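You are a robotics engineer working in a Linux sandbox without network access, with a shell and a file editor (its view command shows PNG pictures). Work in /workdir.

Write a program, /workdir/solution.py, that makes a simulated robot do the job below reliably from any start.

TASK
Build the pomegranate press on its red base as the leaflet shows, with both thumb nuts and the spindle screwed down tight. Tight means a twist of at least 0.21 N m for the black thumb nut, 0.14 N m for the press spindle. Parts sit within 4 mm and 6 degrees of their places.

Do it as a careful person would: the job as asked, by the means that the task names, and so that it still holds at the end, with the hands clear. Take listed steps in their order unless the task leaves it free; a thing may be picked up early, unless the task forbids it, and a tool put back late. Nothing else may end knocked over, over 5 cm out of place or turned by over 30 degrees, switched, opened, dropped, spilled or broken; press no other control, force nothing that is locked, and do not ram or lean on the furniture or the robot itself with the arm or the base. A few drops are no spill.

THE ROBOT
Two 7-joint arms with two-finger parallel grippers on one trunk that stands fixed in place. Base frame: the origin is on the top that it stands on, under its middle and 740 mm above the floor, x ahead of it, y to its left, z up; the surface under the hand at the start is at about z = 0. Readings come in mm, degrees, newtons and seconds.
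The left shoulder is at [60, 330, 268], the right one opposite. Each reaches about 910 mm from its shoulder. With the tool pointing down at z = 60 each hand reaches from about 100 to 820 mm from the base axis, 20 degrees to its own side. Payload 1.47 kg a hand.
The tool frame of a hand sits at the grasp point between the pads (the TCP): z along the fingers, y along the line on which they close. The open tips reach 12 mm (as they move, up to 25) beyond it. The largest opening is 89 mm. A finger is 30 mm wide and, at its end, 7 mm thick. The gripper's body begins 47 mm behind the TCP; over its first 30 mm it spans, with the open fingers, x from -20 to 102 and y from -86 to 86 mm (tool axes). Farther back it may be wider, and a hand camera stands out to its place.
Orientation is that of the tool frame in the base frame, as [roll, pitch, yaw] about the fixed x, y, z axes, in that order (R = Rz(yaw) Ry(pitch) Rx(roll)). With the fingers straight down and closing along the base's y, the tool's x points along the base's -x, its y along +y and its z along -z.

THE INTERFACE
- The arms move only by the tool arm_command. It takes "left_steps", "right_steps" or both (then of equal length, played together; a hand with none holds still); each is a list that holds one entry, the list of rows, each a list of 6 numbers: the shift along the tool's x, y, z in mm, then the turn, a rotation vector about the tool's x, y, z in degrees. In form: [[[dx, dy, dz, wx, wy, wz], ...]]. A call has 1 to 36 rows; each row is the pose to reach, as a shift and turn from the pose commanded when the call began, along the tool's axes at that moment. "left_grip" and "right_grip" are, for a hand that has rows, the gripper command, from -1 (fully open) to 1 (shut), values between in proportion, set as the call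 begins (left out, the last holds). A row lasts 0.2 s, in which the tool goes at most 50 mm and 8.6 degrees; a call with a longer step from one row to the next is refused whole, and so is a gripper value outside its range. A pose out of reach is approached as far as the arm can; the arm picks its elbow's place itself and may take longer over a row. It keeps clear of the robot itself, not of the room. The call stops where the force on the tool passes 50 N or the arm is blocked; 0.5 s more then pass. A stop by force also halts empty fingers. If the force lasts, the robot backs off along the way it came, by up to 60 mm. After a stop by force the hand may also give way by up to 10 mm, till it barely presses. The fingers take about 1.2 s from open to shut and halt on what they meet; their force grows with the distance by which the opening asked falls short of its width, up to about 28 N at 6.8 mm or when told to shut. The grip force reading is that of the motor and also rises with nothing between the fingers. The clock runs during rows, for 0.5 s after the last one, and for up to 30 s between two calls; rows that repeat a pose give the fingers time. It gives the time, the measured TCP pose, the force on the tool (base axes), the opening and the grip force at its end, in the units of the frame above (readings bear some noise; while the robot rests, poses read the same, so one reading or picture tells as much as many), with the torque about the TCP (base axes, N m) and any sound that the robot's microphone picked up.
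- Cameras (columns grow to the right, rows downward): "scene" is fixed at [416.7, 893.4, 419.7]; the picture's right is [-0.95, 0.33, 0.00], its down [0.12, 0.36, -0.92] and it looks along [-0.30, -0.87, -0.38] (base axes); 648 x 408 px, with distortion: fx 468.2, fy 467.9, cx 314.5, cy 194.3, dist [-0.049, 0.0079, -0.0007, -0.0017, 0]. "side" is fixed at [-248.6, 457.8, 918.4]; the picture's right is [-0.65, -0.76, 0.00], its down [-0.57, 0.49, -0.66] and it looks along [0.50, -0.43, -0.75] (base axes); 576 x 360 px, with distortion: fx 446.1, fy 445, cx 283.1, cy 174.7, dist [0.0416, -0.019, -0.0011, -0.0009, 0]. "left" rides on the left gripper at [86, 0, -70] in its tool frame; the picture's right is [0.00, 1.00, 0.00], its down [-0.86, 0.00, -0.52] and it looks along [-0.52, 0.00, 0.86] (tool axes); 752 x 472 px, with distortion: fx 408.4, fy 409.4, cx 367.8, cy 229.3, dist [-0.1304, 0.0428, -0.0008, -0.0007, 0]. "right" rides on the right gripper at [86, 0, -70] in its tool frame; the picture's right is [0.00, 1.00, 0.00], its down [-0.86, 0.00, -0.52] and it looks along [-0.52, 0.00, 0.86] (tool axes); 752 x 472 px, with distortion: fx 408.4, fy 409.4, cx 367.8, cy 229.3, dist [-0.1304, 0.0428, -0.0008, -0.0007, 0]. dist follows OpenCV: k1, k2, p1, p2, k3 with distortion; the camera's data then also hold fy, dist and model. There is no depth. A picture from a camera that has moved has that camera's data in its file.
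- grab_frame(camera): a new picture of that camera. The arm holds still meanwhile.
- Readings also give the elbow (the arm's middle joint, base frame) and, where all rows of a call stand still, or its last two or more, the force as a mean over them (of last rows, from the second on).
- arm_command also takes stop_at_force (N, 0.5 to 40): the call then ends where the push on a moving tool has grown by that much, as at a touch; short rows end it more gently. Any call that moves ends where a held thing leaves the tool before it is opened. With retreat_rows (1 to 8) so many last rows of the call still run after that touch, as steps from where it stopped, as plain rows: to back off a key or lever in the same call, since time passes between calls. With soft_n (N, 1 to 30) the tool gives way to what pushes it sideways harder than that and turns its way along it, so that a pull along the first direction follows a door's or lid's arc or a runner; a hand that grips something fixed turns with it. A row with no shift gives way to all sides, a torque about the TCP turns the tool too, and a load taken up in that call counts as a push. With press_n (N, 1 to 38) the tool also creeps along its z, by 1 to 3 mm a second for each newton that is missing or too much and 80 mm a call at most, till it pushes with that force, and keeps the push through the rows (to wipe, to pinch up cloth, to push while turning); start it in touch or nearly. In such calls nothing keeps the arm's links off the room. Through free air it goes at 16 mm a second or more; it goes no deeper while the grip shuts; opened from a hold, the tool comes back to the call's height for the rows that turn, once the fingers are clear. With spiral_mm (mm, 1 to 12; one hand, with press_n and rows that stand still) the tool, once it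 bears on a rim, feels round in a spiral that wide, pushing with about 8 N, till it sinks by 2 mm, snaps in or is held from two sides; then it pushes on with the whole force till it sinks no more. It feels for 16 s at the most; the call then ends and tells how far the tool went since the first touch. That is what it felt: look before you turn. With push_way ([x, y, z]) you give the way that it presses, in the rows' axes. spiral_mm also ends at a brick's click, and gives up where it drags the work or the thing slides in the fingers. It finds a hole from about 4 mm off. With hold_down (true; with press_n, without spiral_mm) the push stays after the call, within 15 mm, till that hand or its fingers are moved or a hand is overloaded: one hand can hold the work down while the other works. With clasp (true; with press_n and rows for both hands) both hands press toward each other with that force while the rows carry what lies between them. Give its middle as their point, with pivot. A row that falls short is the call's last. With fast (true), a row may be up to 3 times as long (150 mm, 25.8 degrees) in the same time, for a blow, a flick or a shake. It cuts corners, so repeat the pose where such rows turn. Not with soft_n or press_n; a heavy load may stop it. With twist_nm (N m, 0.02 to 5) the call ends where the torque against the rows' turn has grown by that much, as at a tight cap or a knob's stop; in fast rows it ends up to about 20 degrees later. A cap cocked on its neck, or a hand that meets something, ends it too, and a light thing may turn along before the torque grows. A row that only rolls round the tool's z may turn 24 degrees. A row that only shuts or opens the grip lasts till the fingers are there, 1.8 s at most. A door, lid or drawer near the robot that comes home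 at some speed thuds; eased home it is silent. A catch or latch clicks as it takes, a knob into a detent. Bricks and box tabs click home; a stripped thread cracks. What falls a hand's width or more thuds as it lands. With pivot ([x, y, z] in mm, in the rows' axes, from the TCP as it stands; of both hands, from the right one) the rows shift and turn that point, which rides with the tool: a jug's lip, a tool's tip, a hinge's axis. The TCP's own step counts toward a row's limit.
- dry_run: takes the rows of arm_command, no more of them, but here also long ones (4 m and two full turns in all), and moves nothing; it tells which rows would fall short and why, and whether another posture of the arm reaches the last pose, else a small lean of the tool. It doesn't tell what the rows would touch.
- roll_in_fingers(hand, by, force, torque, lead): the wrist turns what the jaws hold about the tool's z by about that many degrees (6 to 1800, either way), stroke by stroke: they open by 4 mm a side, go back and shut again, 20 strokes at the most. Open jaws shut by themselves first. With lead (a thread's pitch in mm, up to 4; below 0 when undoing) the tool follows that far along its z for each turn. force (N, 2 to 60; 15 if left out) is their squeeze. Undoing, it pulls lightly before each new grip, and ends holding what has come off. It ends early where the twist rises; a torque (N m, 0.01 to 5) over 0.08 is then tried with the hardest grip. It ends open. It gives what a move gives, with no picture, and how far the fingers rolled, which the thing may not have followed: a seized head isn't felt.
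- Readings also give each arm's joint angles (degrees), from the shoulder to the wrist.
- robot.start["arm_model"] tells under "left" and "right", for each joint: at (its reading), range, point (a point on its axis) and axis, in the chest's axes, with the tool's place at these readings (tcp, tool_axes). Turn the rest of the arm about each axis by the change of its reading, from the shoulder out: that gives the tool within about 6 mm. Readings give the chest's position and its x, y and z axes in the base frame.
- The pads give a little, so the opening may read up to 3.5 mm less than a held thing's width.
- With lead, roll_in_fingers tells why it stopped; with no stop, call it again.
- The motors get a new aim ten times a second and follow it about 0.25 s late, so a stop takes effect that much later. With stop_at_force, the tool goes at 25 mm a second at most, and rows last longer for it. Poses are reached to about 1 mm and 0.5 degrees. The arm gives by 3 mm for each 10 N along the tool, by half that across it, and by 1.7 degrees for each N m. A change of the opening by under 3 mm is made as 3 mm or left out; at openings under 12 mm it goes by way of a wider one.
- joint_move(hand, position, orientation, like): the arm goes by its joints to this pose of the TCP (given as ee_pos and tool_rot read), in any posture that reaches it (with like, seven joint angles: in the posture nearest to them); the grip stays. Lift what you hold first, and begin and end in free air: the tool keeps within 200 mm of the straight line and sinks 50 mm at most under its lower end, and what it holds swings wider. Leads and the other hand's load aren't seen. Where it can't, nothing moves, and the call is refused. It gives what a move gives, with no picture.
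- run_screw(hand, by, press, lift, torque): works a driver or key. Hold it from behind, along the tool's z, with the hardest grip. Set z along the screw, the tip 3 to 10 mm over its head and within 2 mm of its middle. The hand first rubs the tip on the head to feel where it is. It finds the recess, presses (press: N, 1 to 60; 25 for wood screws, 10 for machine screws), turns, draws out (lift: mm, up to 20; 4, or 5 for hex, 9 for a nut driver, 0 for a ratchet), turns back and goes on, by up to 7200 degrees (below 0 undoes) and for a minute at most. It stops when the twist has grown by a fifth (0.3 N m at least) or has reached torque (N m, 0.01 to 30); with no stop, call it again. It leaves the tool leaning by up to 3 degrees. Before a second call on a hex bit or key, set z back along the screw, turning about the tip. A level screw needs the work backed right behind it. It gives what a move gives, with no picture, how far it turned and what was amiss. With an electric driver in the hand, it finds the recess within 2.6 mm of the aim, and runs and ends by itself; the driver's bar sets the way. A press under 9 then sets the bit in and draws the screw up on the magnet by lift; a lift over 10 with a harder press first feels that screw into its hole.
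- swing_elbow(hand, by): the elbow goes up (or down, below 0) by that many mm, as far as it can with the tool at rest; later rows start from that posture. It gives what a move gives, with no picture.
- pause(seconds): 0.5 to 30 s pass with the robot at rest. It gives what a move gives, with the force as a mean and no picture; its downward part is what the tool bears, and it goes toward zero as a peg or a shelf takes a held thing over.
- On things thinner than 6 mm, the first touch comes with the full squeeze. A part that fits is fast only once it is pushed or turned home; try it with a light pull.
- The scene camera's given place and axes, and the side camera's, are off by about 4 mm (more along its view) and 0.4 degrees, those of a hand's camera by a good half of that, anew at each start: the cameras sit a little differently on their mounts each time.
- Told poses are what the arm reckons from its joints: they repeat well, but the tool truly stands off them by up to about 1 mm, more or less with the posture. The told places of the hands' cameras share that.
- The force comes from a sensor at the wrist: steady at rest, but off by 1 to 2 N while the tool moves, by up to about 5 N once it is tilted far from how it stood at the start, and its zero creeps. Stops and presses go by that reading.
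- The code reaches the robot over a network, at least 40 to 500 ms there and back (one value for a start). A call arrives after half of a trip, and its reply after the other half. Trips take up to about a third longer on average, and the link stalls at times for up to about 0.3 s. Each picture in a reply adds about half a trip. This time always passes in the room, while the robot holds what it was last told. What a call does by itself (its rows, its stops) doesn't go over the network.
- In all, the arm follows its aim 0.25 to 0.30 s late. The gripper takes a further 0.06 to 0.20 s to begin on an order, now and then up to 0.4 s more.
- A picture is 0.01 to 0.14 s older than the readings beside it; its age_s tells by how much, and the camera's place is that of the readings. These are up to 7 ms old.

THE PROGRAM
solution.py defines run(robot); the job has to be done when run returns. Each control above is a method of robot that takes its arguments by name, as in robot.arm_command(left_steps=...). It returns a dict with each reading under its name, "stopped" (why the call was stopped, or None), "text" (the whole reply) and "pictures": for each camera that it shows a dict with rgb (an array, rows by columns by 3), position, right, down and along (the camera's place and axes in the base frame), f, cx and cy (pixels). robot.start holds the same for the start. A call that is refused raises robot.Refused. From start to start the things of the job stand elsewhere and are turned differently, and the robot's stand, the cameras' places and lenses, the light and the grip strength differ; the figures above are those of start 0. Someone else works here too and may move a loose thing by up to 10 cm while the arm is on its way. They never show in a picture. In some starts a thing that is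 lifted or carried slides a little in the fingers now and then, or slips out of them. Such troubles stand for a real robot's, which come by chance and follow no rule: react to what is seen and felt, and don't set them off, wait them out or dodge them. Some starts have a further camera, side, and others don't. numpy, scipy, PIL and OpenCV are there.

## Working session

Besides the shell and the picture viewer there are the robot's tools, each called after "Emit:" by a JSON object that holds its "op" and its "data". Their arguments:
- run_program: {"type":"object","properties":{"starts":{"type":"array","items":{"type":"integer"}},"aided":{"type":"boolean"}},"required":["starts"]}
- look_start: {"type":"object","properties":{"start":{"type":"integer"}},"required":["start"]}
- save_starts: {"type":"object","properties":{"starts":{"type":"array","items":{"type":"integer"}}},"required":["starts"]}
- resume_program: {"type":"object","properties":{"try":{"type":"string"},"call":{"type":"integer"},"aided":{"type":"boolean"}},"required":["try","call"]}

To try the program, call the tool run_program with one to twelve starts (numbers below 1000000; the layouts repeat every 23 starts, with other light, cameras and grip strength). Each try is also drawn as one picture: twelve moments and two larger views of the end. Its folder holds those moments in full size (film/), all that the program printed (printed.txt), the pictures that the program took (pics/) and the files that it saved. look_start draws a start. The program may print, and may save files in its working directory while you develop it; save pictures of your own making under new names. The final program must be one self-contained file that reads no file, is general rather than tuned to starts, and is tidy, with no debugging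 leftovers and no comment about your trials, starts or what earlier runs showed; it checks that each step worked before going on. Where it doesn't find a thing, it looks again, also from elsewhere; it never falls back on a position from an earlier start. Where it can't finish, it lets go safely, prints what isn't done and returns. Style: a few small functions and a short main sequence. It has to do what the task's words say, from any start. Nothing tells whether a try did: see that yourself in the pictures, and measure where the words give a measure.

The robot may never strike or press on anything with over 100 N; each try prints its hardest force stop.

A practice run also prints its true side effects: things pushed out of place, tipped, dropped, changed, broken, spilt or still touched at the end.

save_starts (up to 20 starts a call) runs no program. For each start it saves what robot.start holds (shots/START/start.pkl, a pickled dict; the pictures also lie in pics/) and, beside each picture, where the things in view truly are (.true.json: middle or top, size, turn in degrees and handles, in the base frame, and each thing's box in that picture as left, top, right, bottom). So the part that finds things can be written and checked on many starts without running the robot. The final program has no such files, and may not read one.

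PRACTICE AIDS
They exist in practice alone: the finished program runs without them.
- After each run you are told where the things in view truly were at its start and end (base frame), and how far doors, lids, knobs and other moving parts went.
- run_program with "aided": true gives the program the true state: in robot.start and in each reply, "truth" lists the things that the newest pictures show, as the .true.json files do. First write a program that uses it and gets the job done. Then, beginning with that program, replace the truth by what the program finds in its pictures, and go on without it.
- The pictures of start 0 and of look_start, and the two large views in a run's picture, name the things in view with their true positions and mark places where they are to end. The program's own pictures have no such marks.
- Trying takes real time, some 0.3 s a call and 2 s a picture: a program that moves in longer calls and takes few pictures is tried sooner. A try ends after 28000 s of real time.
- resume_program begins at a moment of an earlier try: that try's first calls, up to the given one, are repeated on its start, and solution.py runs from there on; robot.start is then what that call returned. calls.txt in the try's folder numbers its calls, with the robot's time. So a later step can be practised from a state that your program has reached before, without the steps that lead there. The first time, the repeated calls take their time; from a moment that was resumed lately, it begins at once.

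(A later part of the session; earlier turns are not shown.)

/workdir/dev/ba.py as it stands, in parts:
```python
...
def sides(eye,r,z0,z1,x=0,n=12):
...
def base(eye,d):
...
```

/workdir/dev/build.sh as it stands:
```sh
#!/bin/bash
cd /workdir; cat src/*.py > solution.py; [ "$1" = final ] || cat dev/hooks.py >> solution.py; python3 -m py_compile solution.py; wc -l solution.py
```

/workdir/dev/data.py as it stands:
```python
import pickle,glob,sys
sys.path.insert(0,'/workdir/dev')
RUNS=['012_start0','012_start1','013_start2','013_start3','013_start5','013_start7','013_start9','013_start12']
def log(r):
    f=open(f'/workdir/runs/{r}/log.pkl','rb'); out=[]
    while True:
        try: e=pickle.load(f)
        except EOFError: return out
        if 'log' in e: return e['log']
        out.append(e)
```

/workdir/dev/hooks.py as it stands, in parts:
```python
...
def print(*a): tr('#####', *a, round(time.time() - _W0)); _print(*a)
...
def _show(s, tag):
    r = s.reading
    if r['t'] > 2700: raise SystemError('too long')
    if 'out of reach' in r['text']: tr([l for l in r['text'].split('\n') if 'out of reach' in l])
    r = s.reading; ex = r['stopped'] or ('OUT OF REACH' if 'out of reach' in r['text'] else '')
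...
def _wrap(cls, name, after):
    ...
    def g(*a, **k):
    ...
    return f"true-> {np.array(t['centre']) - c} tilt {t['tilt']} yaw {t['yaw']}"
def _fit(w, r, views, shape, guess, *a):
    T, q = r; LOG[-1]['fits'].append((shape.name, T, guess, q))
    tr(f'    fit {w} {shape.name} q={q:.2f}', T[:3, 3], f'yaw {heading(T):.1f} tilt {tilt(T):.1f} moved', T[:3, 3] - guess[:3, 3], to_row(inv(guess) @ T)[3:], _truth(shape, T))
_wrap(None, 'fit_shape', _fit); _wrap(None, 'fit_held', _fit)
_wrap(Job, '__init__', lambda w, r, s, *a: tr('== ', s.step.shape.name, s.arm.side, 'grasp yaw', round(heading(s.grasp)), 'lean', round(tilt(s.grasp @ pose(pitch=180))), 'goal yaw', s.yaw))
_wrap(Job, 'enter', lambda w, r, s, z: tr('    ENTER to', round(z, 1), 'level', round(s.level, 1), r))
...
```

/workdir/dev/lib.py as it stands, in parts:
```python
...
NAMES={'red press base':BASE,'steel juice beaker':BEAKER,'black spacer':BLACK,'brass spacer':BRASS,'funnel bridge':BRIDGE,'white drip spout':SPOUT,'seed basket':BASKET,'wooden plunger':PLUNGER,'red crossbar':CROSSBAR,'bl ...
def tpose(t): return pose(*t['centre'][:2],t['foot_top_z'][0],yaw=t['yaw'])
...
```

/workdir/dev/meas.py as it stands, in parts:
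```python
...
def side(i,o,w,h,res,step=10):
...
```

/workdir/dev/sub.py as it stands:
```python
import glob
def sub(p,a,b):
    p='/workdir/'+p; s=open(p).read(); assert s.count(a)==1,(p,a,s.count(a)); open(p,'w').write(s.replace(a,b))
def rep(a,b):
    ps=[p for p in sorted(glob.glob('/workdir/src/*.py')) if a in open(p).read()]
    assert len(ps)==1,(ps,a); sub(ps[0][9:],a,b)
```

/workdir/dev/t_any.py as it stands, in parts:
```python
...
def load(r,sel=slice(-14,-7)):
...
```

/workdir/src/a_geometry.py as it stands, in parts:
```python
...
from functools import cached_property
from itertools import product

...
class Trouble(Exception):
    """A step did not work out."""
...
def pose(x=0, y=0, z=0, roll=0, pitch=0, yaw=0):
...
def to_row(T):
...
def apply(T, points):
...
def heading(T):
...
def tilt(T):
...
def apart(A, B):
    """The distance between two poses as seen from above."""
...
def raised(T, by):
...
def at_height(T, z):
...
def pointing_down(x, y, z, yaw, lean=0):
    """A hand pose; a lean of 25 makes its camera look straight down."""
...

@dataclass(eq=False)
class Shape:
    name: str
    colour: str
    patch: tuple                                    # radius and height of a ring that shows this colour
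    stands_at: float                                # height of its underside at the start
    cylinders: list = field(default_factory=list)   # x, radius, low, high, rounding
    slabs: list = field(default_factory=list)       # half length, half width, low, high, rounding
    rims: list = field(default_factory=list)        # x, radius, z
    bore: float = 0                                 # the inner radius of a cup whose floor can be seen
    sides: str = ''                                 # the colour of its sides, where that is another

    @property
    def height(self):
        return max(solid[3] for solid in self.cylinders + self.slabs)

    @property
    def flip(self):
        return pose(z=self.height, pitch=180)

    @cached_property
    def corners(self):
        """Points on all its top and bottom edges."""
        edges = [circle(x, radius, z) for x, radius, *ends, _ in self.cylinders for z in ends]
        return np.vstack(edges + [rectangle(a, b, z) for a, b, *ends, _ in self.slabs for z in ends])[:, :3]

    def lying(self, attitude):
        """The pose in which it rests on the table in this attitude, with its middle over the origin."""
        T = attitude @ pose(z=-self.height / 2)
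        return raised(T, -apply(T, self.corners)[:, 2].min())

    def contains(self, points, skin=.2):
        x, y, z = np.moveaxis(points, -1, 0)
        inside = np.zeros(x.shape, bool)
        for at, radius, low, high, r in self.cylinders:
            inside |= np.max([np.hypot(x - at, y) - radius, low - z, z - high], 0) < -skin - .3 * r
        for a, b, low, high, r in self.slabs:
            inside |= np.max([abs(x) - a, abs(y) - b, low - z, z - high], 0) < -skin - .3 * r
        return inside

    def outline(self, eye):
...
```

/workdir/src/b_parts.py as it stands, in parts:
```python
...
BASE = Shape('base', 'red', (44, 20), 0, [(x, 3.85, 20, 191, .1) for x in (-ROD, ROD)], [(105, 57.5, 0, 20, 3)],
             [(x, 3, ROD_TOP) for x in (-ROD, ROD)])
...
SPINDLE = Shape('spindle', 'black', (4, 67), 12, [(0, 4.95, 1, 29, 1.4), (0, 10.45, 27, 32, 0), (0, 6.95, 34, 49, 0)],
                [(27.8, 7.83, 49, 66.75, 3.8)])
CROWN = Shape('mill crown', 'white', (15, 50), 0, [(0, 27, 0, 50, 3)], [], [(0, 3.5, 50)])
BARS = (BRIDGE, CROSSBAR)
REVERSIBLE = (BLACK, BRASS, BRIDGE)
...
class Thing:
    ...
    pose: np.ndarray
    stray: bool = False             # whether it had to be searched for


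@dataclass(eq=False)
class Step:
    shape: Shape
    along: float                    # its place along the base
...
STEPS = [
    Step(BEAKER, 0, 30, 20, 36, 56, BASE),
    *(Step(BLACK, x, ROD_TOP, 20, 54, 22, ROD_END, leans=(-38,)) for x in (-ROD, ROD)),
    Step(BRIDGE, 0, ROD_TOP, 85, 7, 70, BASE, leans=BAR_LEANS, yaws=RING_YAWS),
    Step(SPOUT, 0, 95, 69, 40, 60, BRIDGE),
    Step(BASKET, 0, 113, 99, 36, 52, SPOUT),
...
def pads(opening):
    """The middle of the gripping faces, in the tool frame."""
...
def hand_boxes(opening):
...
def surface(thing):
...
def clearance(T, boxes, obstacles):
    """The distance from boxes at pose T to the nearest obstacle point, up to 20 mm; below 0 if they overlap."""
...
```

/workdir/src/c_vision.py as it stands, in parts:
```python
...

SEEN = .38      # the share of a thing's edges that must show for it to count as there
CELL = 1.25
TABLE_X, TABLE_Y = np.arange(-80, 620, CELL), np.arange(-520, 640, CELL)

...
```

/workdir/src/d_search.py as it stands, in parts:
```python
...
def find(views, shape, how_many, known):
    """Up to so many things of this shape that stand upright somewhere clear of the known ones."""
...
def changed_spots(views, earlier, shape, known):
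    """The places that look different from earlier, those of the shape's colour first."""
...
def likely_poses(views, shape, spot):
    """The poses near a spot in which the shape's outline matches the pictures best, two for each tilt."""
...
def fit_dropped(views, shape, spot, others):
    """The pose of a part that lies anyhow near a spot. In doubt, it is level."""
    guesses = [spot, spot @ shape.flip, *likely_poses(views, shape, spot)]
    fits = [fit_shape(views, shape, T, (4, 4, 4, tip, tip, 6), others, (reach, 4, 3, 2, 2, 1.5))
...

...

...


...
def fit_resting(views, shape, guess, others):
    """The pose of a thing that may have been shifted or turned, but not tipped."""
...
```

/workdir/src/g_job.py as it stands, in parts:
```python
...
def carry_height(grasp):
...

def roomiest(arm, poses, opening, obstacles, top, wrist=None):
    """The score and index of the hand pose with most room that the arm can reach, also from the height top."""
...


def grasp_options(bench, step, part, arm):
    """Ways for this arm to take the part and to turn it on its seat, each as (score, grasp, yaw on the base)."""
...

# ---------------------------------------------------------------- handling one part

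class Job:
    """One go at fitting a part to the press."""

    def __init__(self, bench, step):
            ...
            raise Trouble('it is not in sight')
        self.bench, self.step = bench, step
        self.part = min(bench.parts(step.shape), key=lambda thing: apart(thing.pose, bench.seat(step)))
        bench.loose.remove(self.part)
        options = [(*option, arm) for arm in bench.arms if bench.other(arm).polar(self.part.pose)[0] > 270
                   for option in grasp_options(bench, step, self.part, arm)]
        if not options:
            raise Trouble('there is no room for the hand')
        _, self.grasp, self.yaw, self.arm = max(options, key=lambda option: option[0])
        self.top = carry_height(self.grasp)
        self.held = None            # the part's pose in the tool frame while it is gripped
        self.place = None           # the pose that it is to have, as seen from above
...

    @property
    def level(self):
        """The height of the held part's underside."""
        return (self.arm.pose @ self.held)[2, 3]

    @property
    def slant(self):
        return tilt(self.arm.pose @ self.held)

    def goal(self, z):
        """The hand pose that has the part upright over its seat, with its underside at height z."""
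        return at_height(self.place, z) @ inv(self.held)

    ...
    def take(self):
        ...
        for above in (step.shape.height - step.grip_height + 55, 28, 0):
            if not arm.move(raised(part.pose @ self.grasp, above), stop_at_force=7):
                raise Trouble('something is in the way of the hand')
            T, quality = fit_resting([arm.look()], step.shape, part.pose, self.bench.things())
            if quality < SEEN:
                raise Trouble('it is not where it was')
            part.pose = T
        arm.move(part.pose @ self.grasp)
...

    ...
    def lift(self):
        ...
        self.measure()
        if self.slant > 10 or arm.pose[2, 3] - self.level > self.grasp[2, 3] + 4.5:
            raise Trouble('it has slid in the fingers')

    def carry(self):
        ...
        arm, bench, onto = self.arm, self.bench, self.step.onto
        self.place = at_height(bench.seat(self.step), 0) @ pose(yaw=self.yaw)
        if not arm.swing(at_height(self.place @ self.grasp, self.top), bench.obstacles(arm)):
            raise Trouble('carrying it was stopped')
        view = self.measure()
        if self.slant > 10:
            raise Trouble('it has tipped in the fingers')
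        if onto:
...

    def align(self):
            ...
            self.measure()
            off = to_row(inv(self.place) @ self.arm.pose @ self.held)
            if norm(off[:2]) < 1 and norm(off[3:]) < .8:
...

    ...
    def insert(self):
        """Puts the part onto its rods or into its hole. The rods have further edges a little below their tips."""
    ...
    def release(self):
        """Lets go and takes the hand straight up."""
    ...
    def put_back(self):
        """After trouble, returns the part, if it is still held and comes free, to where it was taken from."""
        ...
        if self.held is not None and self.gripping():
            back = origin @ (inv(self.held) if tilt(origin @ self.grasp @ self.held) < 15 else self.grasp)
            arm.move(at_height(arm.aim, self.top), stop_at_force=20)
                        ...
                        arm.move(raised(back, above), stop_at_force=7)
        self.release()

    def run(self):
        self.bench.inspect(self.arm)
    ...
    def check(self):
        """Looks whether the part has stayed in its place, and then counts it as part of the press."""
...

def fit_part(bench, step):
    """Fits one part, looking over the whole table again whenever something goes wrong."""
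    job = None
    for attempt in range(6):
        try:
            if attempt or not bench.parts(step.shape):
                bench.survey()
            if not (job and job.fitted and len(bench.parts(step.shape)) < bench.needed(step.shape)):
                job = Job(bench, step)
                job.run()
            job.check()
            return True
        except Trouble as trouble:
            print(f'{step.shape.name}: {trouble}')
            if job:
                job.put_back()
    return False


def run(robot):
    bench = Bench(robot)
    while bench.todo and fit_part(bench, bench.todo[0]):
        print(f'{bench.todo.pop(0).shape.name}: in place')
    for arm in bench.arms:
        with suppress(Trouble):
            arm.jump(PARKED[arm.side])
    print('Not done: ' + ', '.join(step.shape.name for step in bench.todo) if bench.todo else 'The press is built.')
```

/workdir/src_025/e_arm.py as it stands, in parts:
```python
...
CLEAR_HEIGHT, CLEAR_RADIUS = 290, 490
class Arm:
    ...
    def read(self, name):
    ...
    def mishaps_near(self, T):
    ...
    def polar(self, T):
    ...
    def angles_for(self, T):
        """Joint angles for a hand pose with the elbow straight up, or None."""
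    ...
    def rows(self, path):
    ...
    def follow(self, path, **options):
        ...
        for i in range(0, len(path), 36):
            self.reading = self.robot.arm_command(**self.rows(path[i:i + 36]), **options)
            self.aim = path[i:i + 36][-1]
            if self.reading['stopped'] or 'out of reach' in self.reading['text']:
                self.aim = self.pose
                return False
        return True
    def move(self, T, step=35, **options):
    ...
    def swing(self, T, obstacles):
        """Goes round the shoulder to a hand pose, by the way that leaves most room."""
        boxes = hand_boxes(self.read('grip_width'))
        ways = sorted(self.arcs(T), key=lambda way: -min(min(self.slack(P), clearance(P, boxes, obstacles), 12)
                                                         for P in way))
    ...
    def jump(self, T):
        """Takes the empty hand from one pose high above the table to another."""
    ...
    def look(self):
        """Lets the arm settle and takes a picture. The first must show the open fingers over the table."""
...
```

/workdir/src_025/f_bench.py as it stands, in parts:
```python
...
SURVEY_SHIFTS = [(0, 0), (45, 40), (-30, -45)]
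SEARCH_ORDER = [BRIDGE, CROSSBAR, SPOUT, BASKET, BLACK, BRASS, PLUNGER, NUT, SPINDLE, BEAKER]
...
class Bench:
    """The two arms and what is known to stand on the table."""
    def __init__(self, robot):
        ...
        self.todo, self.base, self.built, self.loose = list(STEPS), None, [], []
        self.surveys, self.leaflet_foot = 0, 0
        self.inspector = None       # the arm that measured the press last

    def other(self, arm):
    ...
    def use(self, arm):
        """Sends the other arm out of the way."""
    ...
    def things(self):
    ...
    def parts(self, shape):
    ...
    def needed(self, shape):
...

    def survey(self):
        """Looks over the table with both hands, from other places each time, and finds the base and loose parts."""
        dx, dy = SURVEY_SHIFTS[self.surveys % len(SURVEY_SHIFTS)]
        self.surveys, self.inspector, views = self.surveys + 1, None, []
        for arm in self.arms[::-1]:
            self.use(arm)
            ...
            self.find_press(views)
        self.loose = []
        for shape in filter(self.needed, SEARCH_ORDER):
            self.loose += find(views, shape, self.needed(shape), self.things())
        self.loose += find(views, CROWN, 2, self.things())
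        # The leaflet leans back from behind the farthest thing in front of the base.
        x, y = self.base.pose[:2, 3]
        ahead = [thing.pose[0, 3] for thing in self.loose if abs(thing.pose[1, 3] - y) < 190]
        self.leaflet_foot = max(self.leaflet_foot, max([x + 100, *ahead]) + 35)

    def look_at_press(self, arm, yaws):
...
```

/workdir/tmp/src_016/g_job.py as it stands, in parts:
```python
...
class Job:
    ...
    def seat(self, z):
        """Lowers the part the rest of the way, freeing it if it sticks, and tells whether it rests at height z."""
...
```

```bash
cd /workdir && cat > dev/e4.py <<'EOF'
from sub import rep
rep("from itertools import product","from itertools import islice, product")
rep("likely_poses(views, shape, spot)]","likely_poses(views, shape, spot @ pose(z=shape.height / 2))]")
# ---- arm
rep('''            self.reading = self.robot.arm_command(**self.rows(path[i:i + 36]), **options)
''','''            try:
                self.reading = self.robot.arm_command(**self.rows(path[i:i + 36]), **options)
            except self.robot.Refused as refusal:
                raise Trouble(f'a move was refused: {refusal}')
''')
rep('''        boxes = hand_boxes(self.read('grip_width'))
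        ways = sorted''','''        if norm(self.aim[2, :3] - T[2, :3]) > .2:
            self.move(pointing_down(*self.aim[:3, 3], heading(self.aim)))
        boxes = hand_boxes(self.read('grip_width'))
        ways = sorted''')
# ---- bench
rep('''        self.surveys, self.leaflet_foot = 0, 0
        self.inspector = None       # the arm that measured the press last
''','''        self.first_views, self.homes = None, []     # the first pictures, and the loose things as they showed there
        self.inspector = None                       # the arm that measured the press last
        self.leaflet_foot = 0
''')
rep('''    def survey(self):
        """Looks over the table with both hands, from other places each time, and finds the base and loose parts."""
        dx, dy = SURVEY_SHIFTS[self.surveys % len(SURVEY_SHIFTS)]
        self.surveys, self.inspector, views = self.surveys + 1, None, []
''','''    def note_leaflet(self):
        """The leaflet leans back from behind the farthest thing in front of the base."""
        x, y = self.base.pose[:2, 3]
        ahead = [thing.middle[0, 3] for thing in self.loose if abs(thing.middle[1, 3] - y) < 240 - 50 * (not thing.stray)]
        self.leaflet_foot = max(self.leaflet_foot, max([x + 100, *ahead]) + 35)

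    def survey(self, repeats):
        """Looks over the table, from other places when repeated, and finds the base and the upright parts."""
        dx, dy = SURVEY_SHIFTS[repeats % len(SURVEY_SHIFTS)]
        self.inspector, views = None, []
''')
rep('''        self.loose = []
        for shape in filter(self.needed, SEARCH_ORDER):
            self.loose += find(views, shape, self.needed(shape), self.things())
        self.loose += find(views, CROWN, 2, self.things())
        # The leaflet leans back from behind the farthest thing in front of the base.
        x, y = self.base.pose[:2, 3]
        ahead = [thing.pose[0, 3] for thing in self.loose if abs(thing.pose[1, 3] - y) < 190]
        self.leaflet_foot = max(self.leaflet_foot, max([x + 100, *ahead]) + 35)
''','''        self.loose = [thing for thing in self.parts(CROWN) if fit_resting(views, CROWN, thing.pose, [])[1] > SEEN]
        for shape in filter(self.needed, SEARCH_ORDER):
            self.loose += find(views, shape, self.needed(shape), self.things())
        self.loose += find(views, CROWN, 2 - len(self.parts(CROWN)), self.things())
        self.note_leaflet()
        if not self.first_views:
            self.first_views, self.homes = views, [replace(thing) for thing in self.loose]
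        return views

    def unlike(self, shape):
        """The known things that a stray part of this shape cannot be."""
        return self.built + [thing for thing in self.loose if thing.shape not in (shape, CROWN)]

    def look_round(self, spot):
        """Pictures of a spot from up to three sides."""
        poses = [pointing_down(*spot[:2, 3], 300, yaw) @ pose(x=70) for yaw in range(0, 360, 30)]
        within_reach = {arm: [T for T in poses if arm.slack(T) > 5 and clearance(T, hand_boxes(89), obstacles) > 10]
                        for arm, obstacles in zip(self.arms, map(self.obstacles, self.arms))}
        arm, views = max(self.arms, key=lambda arm: len(within_reach[arm]) - arm.polar(spot)[0] / 100), []
        self.use(arm)
        for T in within_reach[arm][::(len(within_reach[arm]) + 2) // 3 or 1]:
            arm.jump(T)
            views.append(arm.look())
        return views

    def examine(self, shape, spot):
        """Looks closely whether a part of this shape lies at a spot, and if so notes how."""
        views = self.look_round(spot)
        T, quality = fit_dropped(views, shape, spot, [self.base, *self.unlike(shape)]) if views else (spot, 0)
        if quality > SURE:
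            part = Thing(shape, T, stray=True)
            self.loose = [thing for thing in self.loose if apart(thing.middle, part.middle) > 20] + [part]
            self.note_leaflet()
        return quality > SURE

    def seek(self, shape, views):
        """Unless all parts of this shape are where they began, finds one that has strayed, however it lies."""
        moved = [part for part in self.parts(shape)
                 if not any(home.shape is shape and apart(home.pose, part.pose) < 6 for home in self.homes)]
        if len(self.parts(shape)) - len(moved) < self.needed(shape):
            spots = islice(changed_spots(views, self.first_views, shape, self.unlike(shape)), 3)
            if not any(self.examine(shape, spot) for spot in [*spots, *(part.pose for part in moved)]):
                self.loose = [thing for thing in self.loose if thing not in moved]

    def bare_places(self):
        """Places on the table itself from which parts have gone."""
        return [home.pose for home in self.homes if not home.shape.stands_at and home.shape is not CROWN
                and all(apart(home.pose, thing.middle) > 55 for thing in self.loose)]

    def holders(self):
        """Points on the pegs and holders in which parts stood."""
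        return np.vstack([np.zeros((0, 3))] + [surface(home).clip(None, (1e4, 1e4, 40)) for home in self.homes
                                               if home.shape.stands_at and home.shape not in BARS])
''')
rep('''SEEN = .38      # the share of a thing's edges that must show for it to count as there
''','''SEEN = .38      # the share of a thing's edges that must show for it to count as there
SURE = .48      # the same where it may lie anyhow
''')
rep('''    stray: bool = False             # whether it had to be searched for
''','''    stray: bool = False             # whether it had to be searched for

    @property
    def middle(self):
        return self.pose @ pose(z=self.shape.height / 2)
''')
# ---- planning
s=open('/workdir/src/g_job.py').read()
i,j=s.index('def roomiest'),s.index('# ---------------------------------------------------------------- handling one part')
s=s[:i]+'''@dataclass
class Plan:
    score: float
    arm: Arm
    step: Step
    grasp: np.ndarray               # the hand's pose in the part's frame
    site: np.ndarray                # the pose that the part is to have, in the frame of the press's base


def is_handy(T, boxes):
    """Whether a hand pose points well down, closes about level and keeps the hand off the table."""
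    return T[2, 2] < -.4 and abs(T[2, 1]) < .45 and (boxes.reshape(-1, 3, 2) * T[2, :3, None]).min(2).sum(1).min() > 1 - T[2, 3]


def roomiest(arm, poses, width, play, obstacles, top, wrist=None):
    """The score and index of the hand pose with most room that the arm can reach, also from the height top."""
    shut, opened, best = hand_boxes(width), hand_boxes(width + play), (-np.inf, None)
    rooms = [(clearance(T, opened, obstacles), k) for k, T in enumerate(poses) if is_handy(T, shut)]
    for room, k in sorted(rooms, reverse=True):
        if room <= max(best[0], -8):
            break
        slack = min(arm.slack(poses[k]), arm.slack(at_height(poses[k], top)))
        if slack > 0:
            off = 0 if wrist is None else abs(arm.sense * arm.angles_for(poses[k])[6] - wrist)
            best = max(best, (room + .4 * min(0, slack - 15) - .2 * off - 6 * arm.mishaps_near(poses[k]), k))
    return best


def fitting_plans(bench, step, part, arm):
    """Ways for this arm to take the part straight to its seat."""
    obstacles = bench.obstacles(arm)
    sites = [pose(step.along, 0, step.seat, yaw=yaw) for yaw in range(0, 360, 180 if step.shape in BARS else 10)]
    for lean, shift, up in product(step.leans, step.shifts, (0, 4.5, 7) if part.stray and step.shape in BARS else (0,)):
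        grasps = [pointing_down(shift, 0, step.grip_height + up, yaw, lean) @ inv(pads(step.width))
                  for yaw in step.yaws or range(0, 360, 10)]
        top = carry_height(grasps[0])
        for group in [[grasp] for grasp in grasps] if step.yaws else [grasps]:
            taking, k = roomiest(arm, [part.pose @ grasp for grasp in group], step.width, step.play, obstacles, top)
            if k is None:
                continue
            poses = [bench.base.pose @ site @ group[k] for site in sites]
            placing, i = roomiest(arm, poses, step.width, 10, obstacles, top, -130 if step.pitch else None)
            if step.pitch:
                placing = min(placing, *(clearance(T, hand_boxes(step.width), obstacles) for T in poses[::2]))
            if i is not None:
                awkward = .1 * abs(lean) + .15 * abs(shift) + .6 * up - (arm is bench.inspector)
                yield Plan(min(taking, placing + 8) - awkward, arm, step, group[k], sites[i])


def any_grasps(step):
    """Grasps with any lean, also beside the part's axis or past its end, each with a score for its hold."""
    shape = step.shape
    low, high = next(solid[2:4] for solid in shape.cylinders + shape.slabs if solid[2] < step.grip_height < solid[3])
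    axis = np.outer(np.arange(low + 2, high - 1), (0, 0, 1))
    corners = apply(pose(yaw=-step.yaws[0] if step.yaws else 0), shape.corners)
    for lean, off, z in product(range(-170, 181, 10), (0, 4, 8, 12), np.linspace(low + 4, high + 2, 6)):
        pad = pointing_down(off * np.sign(lean), 0, z, 0, lean)
        aside, _, depth = apply(inv(pad), axis).T
        hold, grasp = sum((abs(aside) < 14) & (depth > -20) & (depth < 9)), pad @ inv(pads(step.width))
        if hold >= 5 and clearance(grasp, hand_boxes(step.width + 3), corners) > 1:
            yield grasp, min(hold, 14) / 2 - abs(z - (low + high) / 2) / 10 - 7


def righting_sites(bench, step):
    """Where a part may be stood up, or else laid down, each as a score and the poses to choose from.

    The spindle cannot stand on the table, so it goes loosely into its hole.
    """
    turns = [pose(yaw=yaw) for yaw in range(0, 360, 20)]
    if step.shape is SPINDLE:
        yield 0, [at_height(bench.seat(step), step.rest) @ turn for turn in turns]
        return
    for score, T in (0, pose()), (-20, step.shape.lying(pose(pitch=90))), (-20, step.shape.lying(pose(pitch=-90))):
        yield score, [place @ turn @ T for place in bench.bare_places() for turn in turns]


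def righting_plans(bench, step, part, arm):
    """Ways for this arm to set a fallen part down elsewhere, upright if one turn of the hand can do that."""
    obstacles, choices = np.vstack([bench.obstacles(arm), bench.holders()]), list(righting_sites(bench, step))
    ends = (pose(), step.shape.flip) if step.shape in REVERSIBLE else (pose(),)
    spins = [end @ pose(yaw=yaw) for end in ends for yaw in step.yaws or range(0, 360, 15)]
    for grasp, hold in any_grasps(step):
        poses = [part.pose @ spin @ grasp for spin in spins]
        taking, k = roomiest(arm, poses, step.width, step.play, obstacles, CLEAR_HEIGHT)
        for score, sites in choices if k is not None else ():
            placing, i = roomiest(arm, [site @ grasp for site in sites], step.width, 10, obstacles, CLEAR_HEIGHT)
            if i is not None:
                site, slant = sites[i] @ inv(spins[k]), max(poses[k][2, 2], (sites[i] @ grasp)[2, 2]) + 1
                interim = replace(step, seat=site[2, 3], pitch=0)
                if step.shape is not SPINDLE:
                    interim.entry, interim.onto = interim.seat, None
                yield Plan(min(taking, placing) + score + hold - 10 * slant - 4, arm, interim, spins[k] @ grasp,
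                           inv(bench.base.pose) @ site)


def best_plan(bench, step, part):
    arms = [arm for arm in bench.arms if bench.other(arm).polar(part.pose)[0] > 270]
    plans = [plan for arm in arms for plan in fitting_plans(bench, step, part, arm)]
    if part.stray and step.shape not in BARS and all(plan.score < 3 for plan in plans):
        plans += [plan for arm in arms for plan in righting_plans(bench, step, part, arm)]
    if not plans:
        raise Trouble('there is no room for the hand')
    return max(plans, key=lambda plan: plan.score)


'''+s[j:]
open('/workdir/src/g_job.py','w').write(s)
rep('''    """One go at fitting a part to the press."""
''','''    """One go at fitting a part to the press, or at righting one that has fallen."""
''')
rep('''        self.bench, self.step = bench, step
        self.part = min(bench.parts(step.shape), key=lambda thing: apart(thing.pose, bench.seat(step)))
        bench.loose.remove(self.part)
        options = [(*option, arm) for arm in bench.arms if bench.other(arm).polar(self.part.pose)[0] > 270
                   for option in grasp_options(bench, step, self.part, arm)]
        if not options:
            raise Trouble('there is no room for the hand')
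        _, self.grasp, self.yaw, self.arm = max(options, key=lambda option: option[0])
        self.top = carry_height(self.grasp)
''','''        self.part = min(bench.parts(step.shape), key=lambda part: (not part.stray, apart(part.pose, bench.seat(step))))
        bench.loose.remove(self.part)
        plan = best_plan(bench, step, self.part)
        self.bench, self.arm, self.step, self.grasp, self.site = bench, plan.arm, plan.step, plan.grasp, plan.site
        self.righting = plan.step is not step
        self.top = CLEAR_HEIGHT if self.righting else carry_height(self.grasp)
''')
rep('''    def goal(self, z):
        """The hand pose that has the part upright over its seat, with its underside at height z."""''','''    @property
    def swivel(self):
        """How far the part has tipped in the fingers."""
        return tilt(self.grasp @ self.held)

    def goal(self, z):
        """The hand pose that has the part straight over its place, with its underside at height z."""''')
rep('''            if not arm.move(raised(part.pose @ self.grasp, above), stop_at_force=7):
                raise Trouble('something is in the way of the hand')
''','''            if not arm.move(raised(part.pose @ self.grasp, above), stop_at_force=7):
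                short = (arm.pose - part.pose @ self.grasp)[2, 3]
                if short > 4:
                    raise Trouble('something is in the way of the hand')
                self.grasp = inv(part.pose) @ raised(part.pose, short + 2.5) @ self.grasp
''')
rep('''        if self.slant > 10 or arm.pose[2, 3] - self.level > self.grasp[2, 3] + 4.5:''',
'''        if self.swivel > 10 or inv(self.held)[2, 3] > self.grasp[2, 3] + 4.5 and not self.righting:''')
rep('''        self.place = at_height(bench.seat(self.step), 0) @ pose(yaw=self.yaw)
''','''        self.place = at_height(bench.base.pose @ self.site, 0)
''')
rep('''        if self.slant > 10:
            raise Trouble('it has tipped''','''        if self.swivel > 10:
            raise Trouble('it has tipped''')
rep("off = to_row(inv(self.place) @ self.arm.pose @ self.held)","off = to_row(inv(at_height(self.place, self.level)) @ self.arm.pose @ self.held)")
rep("(inv(self.held) if tilt(origin @ self.grasp @ self.held) < 15 else self.grasp)","(inv(self.held) if self.swivel < 15 else self.grasp)")
rep('''        self.release()
        self.fitted = True
''','''        self.release()
        self.fitted = not self.righting
''')
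s=open('/workdir/src/g_job.py').read()
i,j=s.index('def fit_part'),s.index('def run(robot)')
s=s[:i]+'''def fit_part(bench, step):
    """Fits one part, looking over the whole table again whenever something goes wrong."""
    job, troubles, in_doubt = None, 0, False
    for _ in range(10):
        try:
            if in_doubt or not bench.parts(step.shape):
                bench.seek(step.shape, bench.survey(max(0, troubles - 1)))
            in_doubt = False
            if not (job and job.fitted and len(bench.parts(step.shape)) < bench.needed(step.shape)):
                job = Job(bench, step)
                job.run()
            if job.fitted:
                job.check()
                return True
            if not bench.examine(step.shape, job.part.pose):
                raise Trouble('it is not where it was set down')
        except Trouble as trouble:
            print(f'{step.shape.name}: {trouble}')
            troubles, in_doubt = troubles + 1, True
            if job:
                with suppress(Trouble):
                    job.put_back()
    return False


'''+s[j:]
open('/workdir/src/g_job.py','w').write(s)
EOF
PYTHONPATH=dev python3 dev/e4.py && python3 - <<'EOF'
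import sys; sys.path.insert(0,'/workdir/dev')
from sub import sub
sub('dev/hooks.py',"round(heading(s.grasp)), 'lean', round(tilt(s.grasp @ pose(pitch=180))), 'goal yaw', s.yaw))",
"round(heading(s.grasp)), 'lean', round(tilt(s.grasp @ pose(pitch=180))), 'goal yaw', round(heading(s.site)), *(['RIGHTING' if s.righting else 'STRAY', 'from', s.part.middle[:3, 3], 'tilt', round(tilt(s.part.pose)), 'hand', round(180 - tilt(s.part.pose @ s.grasp)), '->', (s.bench.base.pose @ s.site)[:3, 3], 'tilt', round(tilt(s.site)), 'hand', round(180 - tilt(s.site @ s.grasp)), 'pad', (s.grasp @ pads(s.step.width))[:3, 3]] if s.part.stray else [])))")
sub('dev/hooks.py',"def _fit(w, r, views, shape, guess, *a):\n","def _fit(w, r, views, shape, guess, *a):\n    if 'fit_dropped' in w: return\n")
sub('dev/hooks.py',"_wrap(None, 'fit_shape', _fit);","_wrap(None, 'fit_dropped', _fit); _wrap(None, 'fit_shape', _fit);")
sub('dev/hooks.py',"if r['t'] > 2700","if r['t'] > 3600")
EOF
dev/build.sh; cat tmp/any1.txt tmp/any2.txt | sort -k2,3 | cut -c1-190; cat dev/t_plan.py
```

```text
1483 solution.py
 0 black spacer  [240 144  30] tilt 90 | spot 0 d 5 | q 0.83 err 2.0 tilt 87 | 27s
11 black spacer  [ 398 -156   10] tilt 90 | spot 0 d 5 | q 0.75 err 1.1 tilt 90 | 30s
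 0 brass spacer  [ 347 -173   13] tilt 82 | spot 0 d 3 | q 0.72 err 0.3 tilt 82 | 26s
11 brass spacer  [335 -51   7] tilt 90 | spot 0 d 6 | q 0.62 err 2.2 tilt 90 | 30s
11 funnel bridge [358 220  22] tilt 15 | spot 0 d 10 | q 0.83 err 0.3 tilt 15 | 37s
 0 juice beaker  [ 216 -250   27] tilt 90 | spot 0 d 8 | q 0.69 err 0.2 tilt 90 | 40s
from lib import *
import json,time
def truth(s):
    T={}
    for f in glob.glob(f'/workdir/shots/{s}/pics/*.true.json'):
        for t in json.load(open(f))['things']: T[t['name'],tuple(t['centre'])]=t
    return list(T.values())
def one(s):
    class Rb: start=pickle.load(open(f'/workdir/shots/{s}/start.pkl','rb'))
    b=Bench(Rb); ts=[Thing(NAMES[t['name']],tpose(t)) for t in truth(s) if t['name'] in NAMES]
    b.base=[t for t in ts if t.shape is BASE][0]; b.loose=[t for t in ts if t.shape is not BASE]; out=[]
    if heading(b.base.pose)>0: b.base.pose=b.base.pose@pose(yaw=180)
    x,y=b.base.pose[:2,3]; b.leaflet_foot=max([x+100]+[t.pose[0,3] for t in b.loose if abs(t.pose[1,3]-y)<190])+35
    for st in STEPS:
        if not b.parts(st.shape): out.append(st.shape.name[:5]+' ?'); continue
        p=min(b.parts(st.shape),key=lambda t:apart(t.pose,b.seat(st))); b.loose.remove(p)
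        o=[(*x,a) for a in b.arms if b.other(a).polar(p.pose)[0]>270 for x in grasp_options(b,st,p,a)]
        if o:
            sc,g,y,a=max(o,key=lambda x:x[0]); b.inspector=a
            out.append(f"{st.shape.name.split()[-1][:2]} {a.side[0]}{round(tilt(g@pose(pitch=180)))}:{sc:.0f}"+(f"({(g@pads(st.width))[0,3]:.0f})" if abs((g@pads(st.width))[0,3])>1 else '')+('!' if sc<0 else ''))
        else: out.append(st.shape.name[:5]+' NONE')
        p.pose=b.seat(st); b.built.append(p)
    print(s,b.base.pose[:2,3],round(heading(b.base.pose)),' '.join(out),flush=True)
if __name__=='__main__':
    for s in map(int,sys.argv[1:]): one(s)
```

```bash
cd /workdir && cat > dev/t_plan.py <<'EOF'
from lib import *
import json,time
def truth(s):
    T={}
    for f in glob.glob(f'/workdir/shots/{s}/pics/*.true.json'):
        for t in json.load(open(f))['things']: T[t['name'],tuple(t['centre'])]=t
    return list(T.values())
def bench_of(s):
    class Rb: start=pickle.load(open(f'/workdir/shots/{s}/start.pkl','rb'))
    b=Bench(Rb); ts=[Thing(NAMES[t['name']],tpose(t)) for t in truth(s) if t['name'] in NAMES]
    b.base=[t for t in ts if t.shape is BASE][0]; b.loose=[t for t in ts if t.shape is not BASE]
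    if heading(b.base.pose)>0: b.base.pose=b.base.pose@pose(yaw=180)
    b.note_leaflet(); b.homes=[replace(t) for t in b.loose]; return b
def one(s):
    b=bench_of(s); out=[]
    for st in STEPS:
        if not b.parts(st.shape): out.append(st.shape.name[:5]+' ?'); continue
        p=min(b.parts(st.shape),key=lambda t:apart(t.pose,b.seat(st))); b.loose.remove(p)
        try:
            P=best_plan(b,st,p); sc,g,a=P.score,P.grasp,P.arm; b.inspector=a
            out.append(f"{st.shape.name.split()[-1][:2]} {a.side[0]}{round(tilt(g@pose(pitch=180)))}:{sc:.0f}"+(f"({(g@pads(st.width))[0,3]:.0f})" if abs((g@pads(st.width))[0,3])>1 else '')+('!' if sc<0 else ''))
        except Trouble: out.append(st.shape.name[:5]+' NONE')
        p.pose=b.seat(st); b.built.append(p)
    print(s,b.base.pose[:2,3],round(heading(b.base.pose)),' '.join(out),flush=True)
if __name__=='__main__':
    for s in map(int,sys.argv[1:]): one(s)
EOF
cat > dev/t_plan2.py <<'EOF'
from t_plan import *
rng=np.random.default_rng(int(sys.argv[1]))
CASES=[(1,90,0,(380,-90)),(7,90,0,(330,0)),(7,90,0,(350,-130)),(10,90,0,(340,190)),(10,180,0,(350,130)),(0,90,0,(220,-150)),(4,180,0,(260,-120)),(4,48,0,(300,-100)),(5,90,0,(120,90)),(6,110,0,(130,150)),(12,94,0,(330,-80)),(9,0,0,(260,240)),(3,0,0,(130,220))]
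for k,tip,spin,(x,y) in CASES:
    b=bench_of(int(sys.argv[1]))
    for st in STEPS[:k+1]:
        if not b.parts(st.shape): p=Thing(st.shape,pose())
        else: p=min(b.parts(st.shape),key=lambda t:apart(t.pose,b.seat(st))); b.loose.remove(p)
        if st is not STEPS[k]: p.pose=b.seat(st); b.built.append(p)
    st=STEPS[k]; yaw=rng.uniform(0,360) if st.shape not in BARS else 10
    p=Thing(st.shape,pose(x,y)@st.shape.lying(pose(pitch=tip,yaw=yaw)@pose(yaw=90 if st.shape is SPINDLE else 0)),True)
    out=f'{st.shape.name} {tip} yaw {yaw:.0f}:'
    for n in range(3):
        t0=time.time(); b.loose.append(p); b.note_leaflet(); b.loose.remove(p)
        try: P=best_plan(b,st,p)
        except Trouble as t: out+=' NONE'; break
        W=b.base.pose@P.site; pad=(P.grasp@pads(st.width))[:3,3]
        out+=f" | {P.arm.side[0]} s{P.score:.0f} hand {180-tilt(p.pose@P.grasp):.0f}->{180-tilt(W@P.grasp):.0f} pad {np.hypot(*pad[:2]):.0f},{pad[2]:.0f} to {W[:3,3].astype(int)} tilt {tilt(W):.0f} {time.time()-t0:.0f}s"
        if P.step is st: break
        p=Thing(st.shape,W@st.shape.flip if st.shape in REVERSIBLE and tilt(W)>90 else W,True)
    print(out,flush=True)
EOF
cd dev; OMP_NUM_THREADS=1 timeout 560 python3 t_plan2.py 0; cat ../tmp/any1.txt ../tmp/any2.txt | sort -k2,3 | cut -c1-190
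```

```text
black spacer 90 yaw 229: | l s-9 hand 10->10 pad 4,62 to [ 153 -217   10] tilt 90 41s | r s5 hand 42->50 pad 12,42 to [ 129 -240    0] tilt 0 11s | r s16 hand 38->38 pad 0,54 to [234 170  20] tilt 0 0s
brass spacer 90 yaw 97: | l s-5 hand 40->50 pad 12,13 to [117 176  77] tilt 180 72s | l s16 hand 15->15 pad 0,66 to [234 170  94] tilt 0 1s
brass spacer 90 yaw 15: | l s-5 hand 20->20 pad 8,34 to [115 137   7] tilt 90 48s | l s-1 hand 40->50 pad 12,44 to [117 176  77] tilt 180 18s | l s16 hand 15->15 pad 0,66 to [234 170  94] tilt 0 1s
thumb nut 90 yaw 6: | r s-5 hand 10->10 pad 0,13 to [370 211  15] tilt 90 83s | r s-4 hand 10->10 pad 8,10 to [370 211  15] tilt 90 88s | r s-4 hand 10->10 pad 8,10 to [370 211  15] tilt 90 79s
thumb nut 180 yaw 293: NONE
juice beaker 90 yaw 329: | r s7 hand 42->50 pad 12,44 to [ 129 -240    0] tilt 0 55s | r s15 hand 30->30 pad 0,36 to [236  93  20] tilt 0 2s
drip spout 180 yaw 218: NONE
drip spout 48 yaw 263: | r s11 hand 34->15 pad 0,40 to [236  93  69] tilt 0 1s
 0 black spacer  [240 144  30] tilt 90 | spot 0 d 5 | q 0.83 err 2.0 tilt 87 | 27s
 2 black spacer  [351  -3  33] tilt 0 | spot 0 d 13 | q 0.84 err 3.4 tilt 0 | 43s
11 black spacer  [ 398 -156   10] tilt 90 | spot 0 d 5 | q 0.75 err 1.1 tilt 90 | 30s
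13 black spacer  [304 228  10] tilt 90 | spot 0 d 7 | q 0.87 err 2.0 tilt 90 | 43s
 0 brass spacer  [ 347 -173   13] tilt 82 | spot 0 d 3 | q 0.72 err 0.3 tilt 82 | 26s
11 brass spacer  [335 -51   7] tilt 90 | spot 0 d 6 | q 0.62 err 2.2 tilt 90 | 30s
13 brass spacer  [333  19   7] tilt 90 | spot 0 d 6 | q 0.71 err 0.9 tilt 90 | 44s
 0 crossbar      [259 250   7] tilt 0 | spot 2 d 15 | q 0.91 err 2.2 tilt 0 | 43s
 2 crossbar      [310  85  45] tilt 24 | spot 0 d 25 | q 0.80 err 1.0 tilt 25 | 56s
 0 drip spout    [241  84  39] tilt 49 | spot 0 d 16 | q 0.77 err 0.9 tilt 48 | 56s
11 drip spout    [261 108  39] tilt 47 | spot 0 d 14 | q 0.75 err 0.8 tilt 47 | 42s
 0 funnel bridge [246 433  13] tilt 175 | spot 0 d 11 | q 0.83 err 2.0 tilt 5 | 37s
11 funnel bridge [358 220  22] tilt 15 | spot 0 d 10 | q 0.83 err 0.3 tilt 15 | 37s
13 funnel bridge [367 124   5] tilt 180 | spot 0 d 7 | q 0.89 err 1.2 tilt 0 | 65s
 0 juice beaker  [ 216 -250   27] tilt 90 | spot 0 d 8 | q 0.69 err 0.2 tilt 90 | 40s
 2 seed basket   [262 157  47] tilt 93 | spot 0 d 21 | q 0.56 err 1.4 tilt 85 | 55s
11 seed basket   [ 223 -247   26] tilt 90 | spot 0 d 9 | q 0.60 err 1.1 tilt 90 | 41s
13 seed basket   [251  87  45] tilt 0 | spot 3 d 14 | q 0.86 err 1.2 tilt 0 | 50s
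 0 spindle       [ 259 -144   10] tilt 94 | spot 0 d 26 | q 0.63 err 0.5 tilt 95 | 140s
13 spindle       [ 315 -315   19] tilt 94 | spot 0 d 25 | q 0.61 err 2.1 tilt 90 | 124s
11 spindle       [380  86  10] tilt 94 | spot 0 d 21 | q 0.61 err 1.4 tilt 95 | 126s
 2 thumb nut     [407 205  15] tilt 90 | spot 0 d 3 | q 0.71 err 0.4 tilt 90 | 42s
13 thumb nut     [330 195  15] tilt 90 | spot 0 d 32 | q 0.77 err 1.5 tilt 90 | 43s
```

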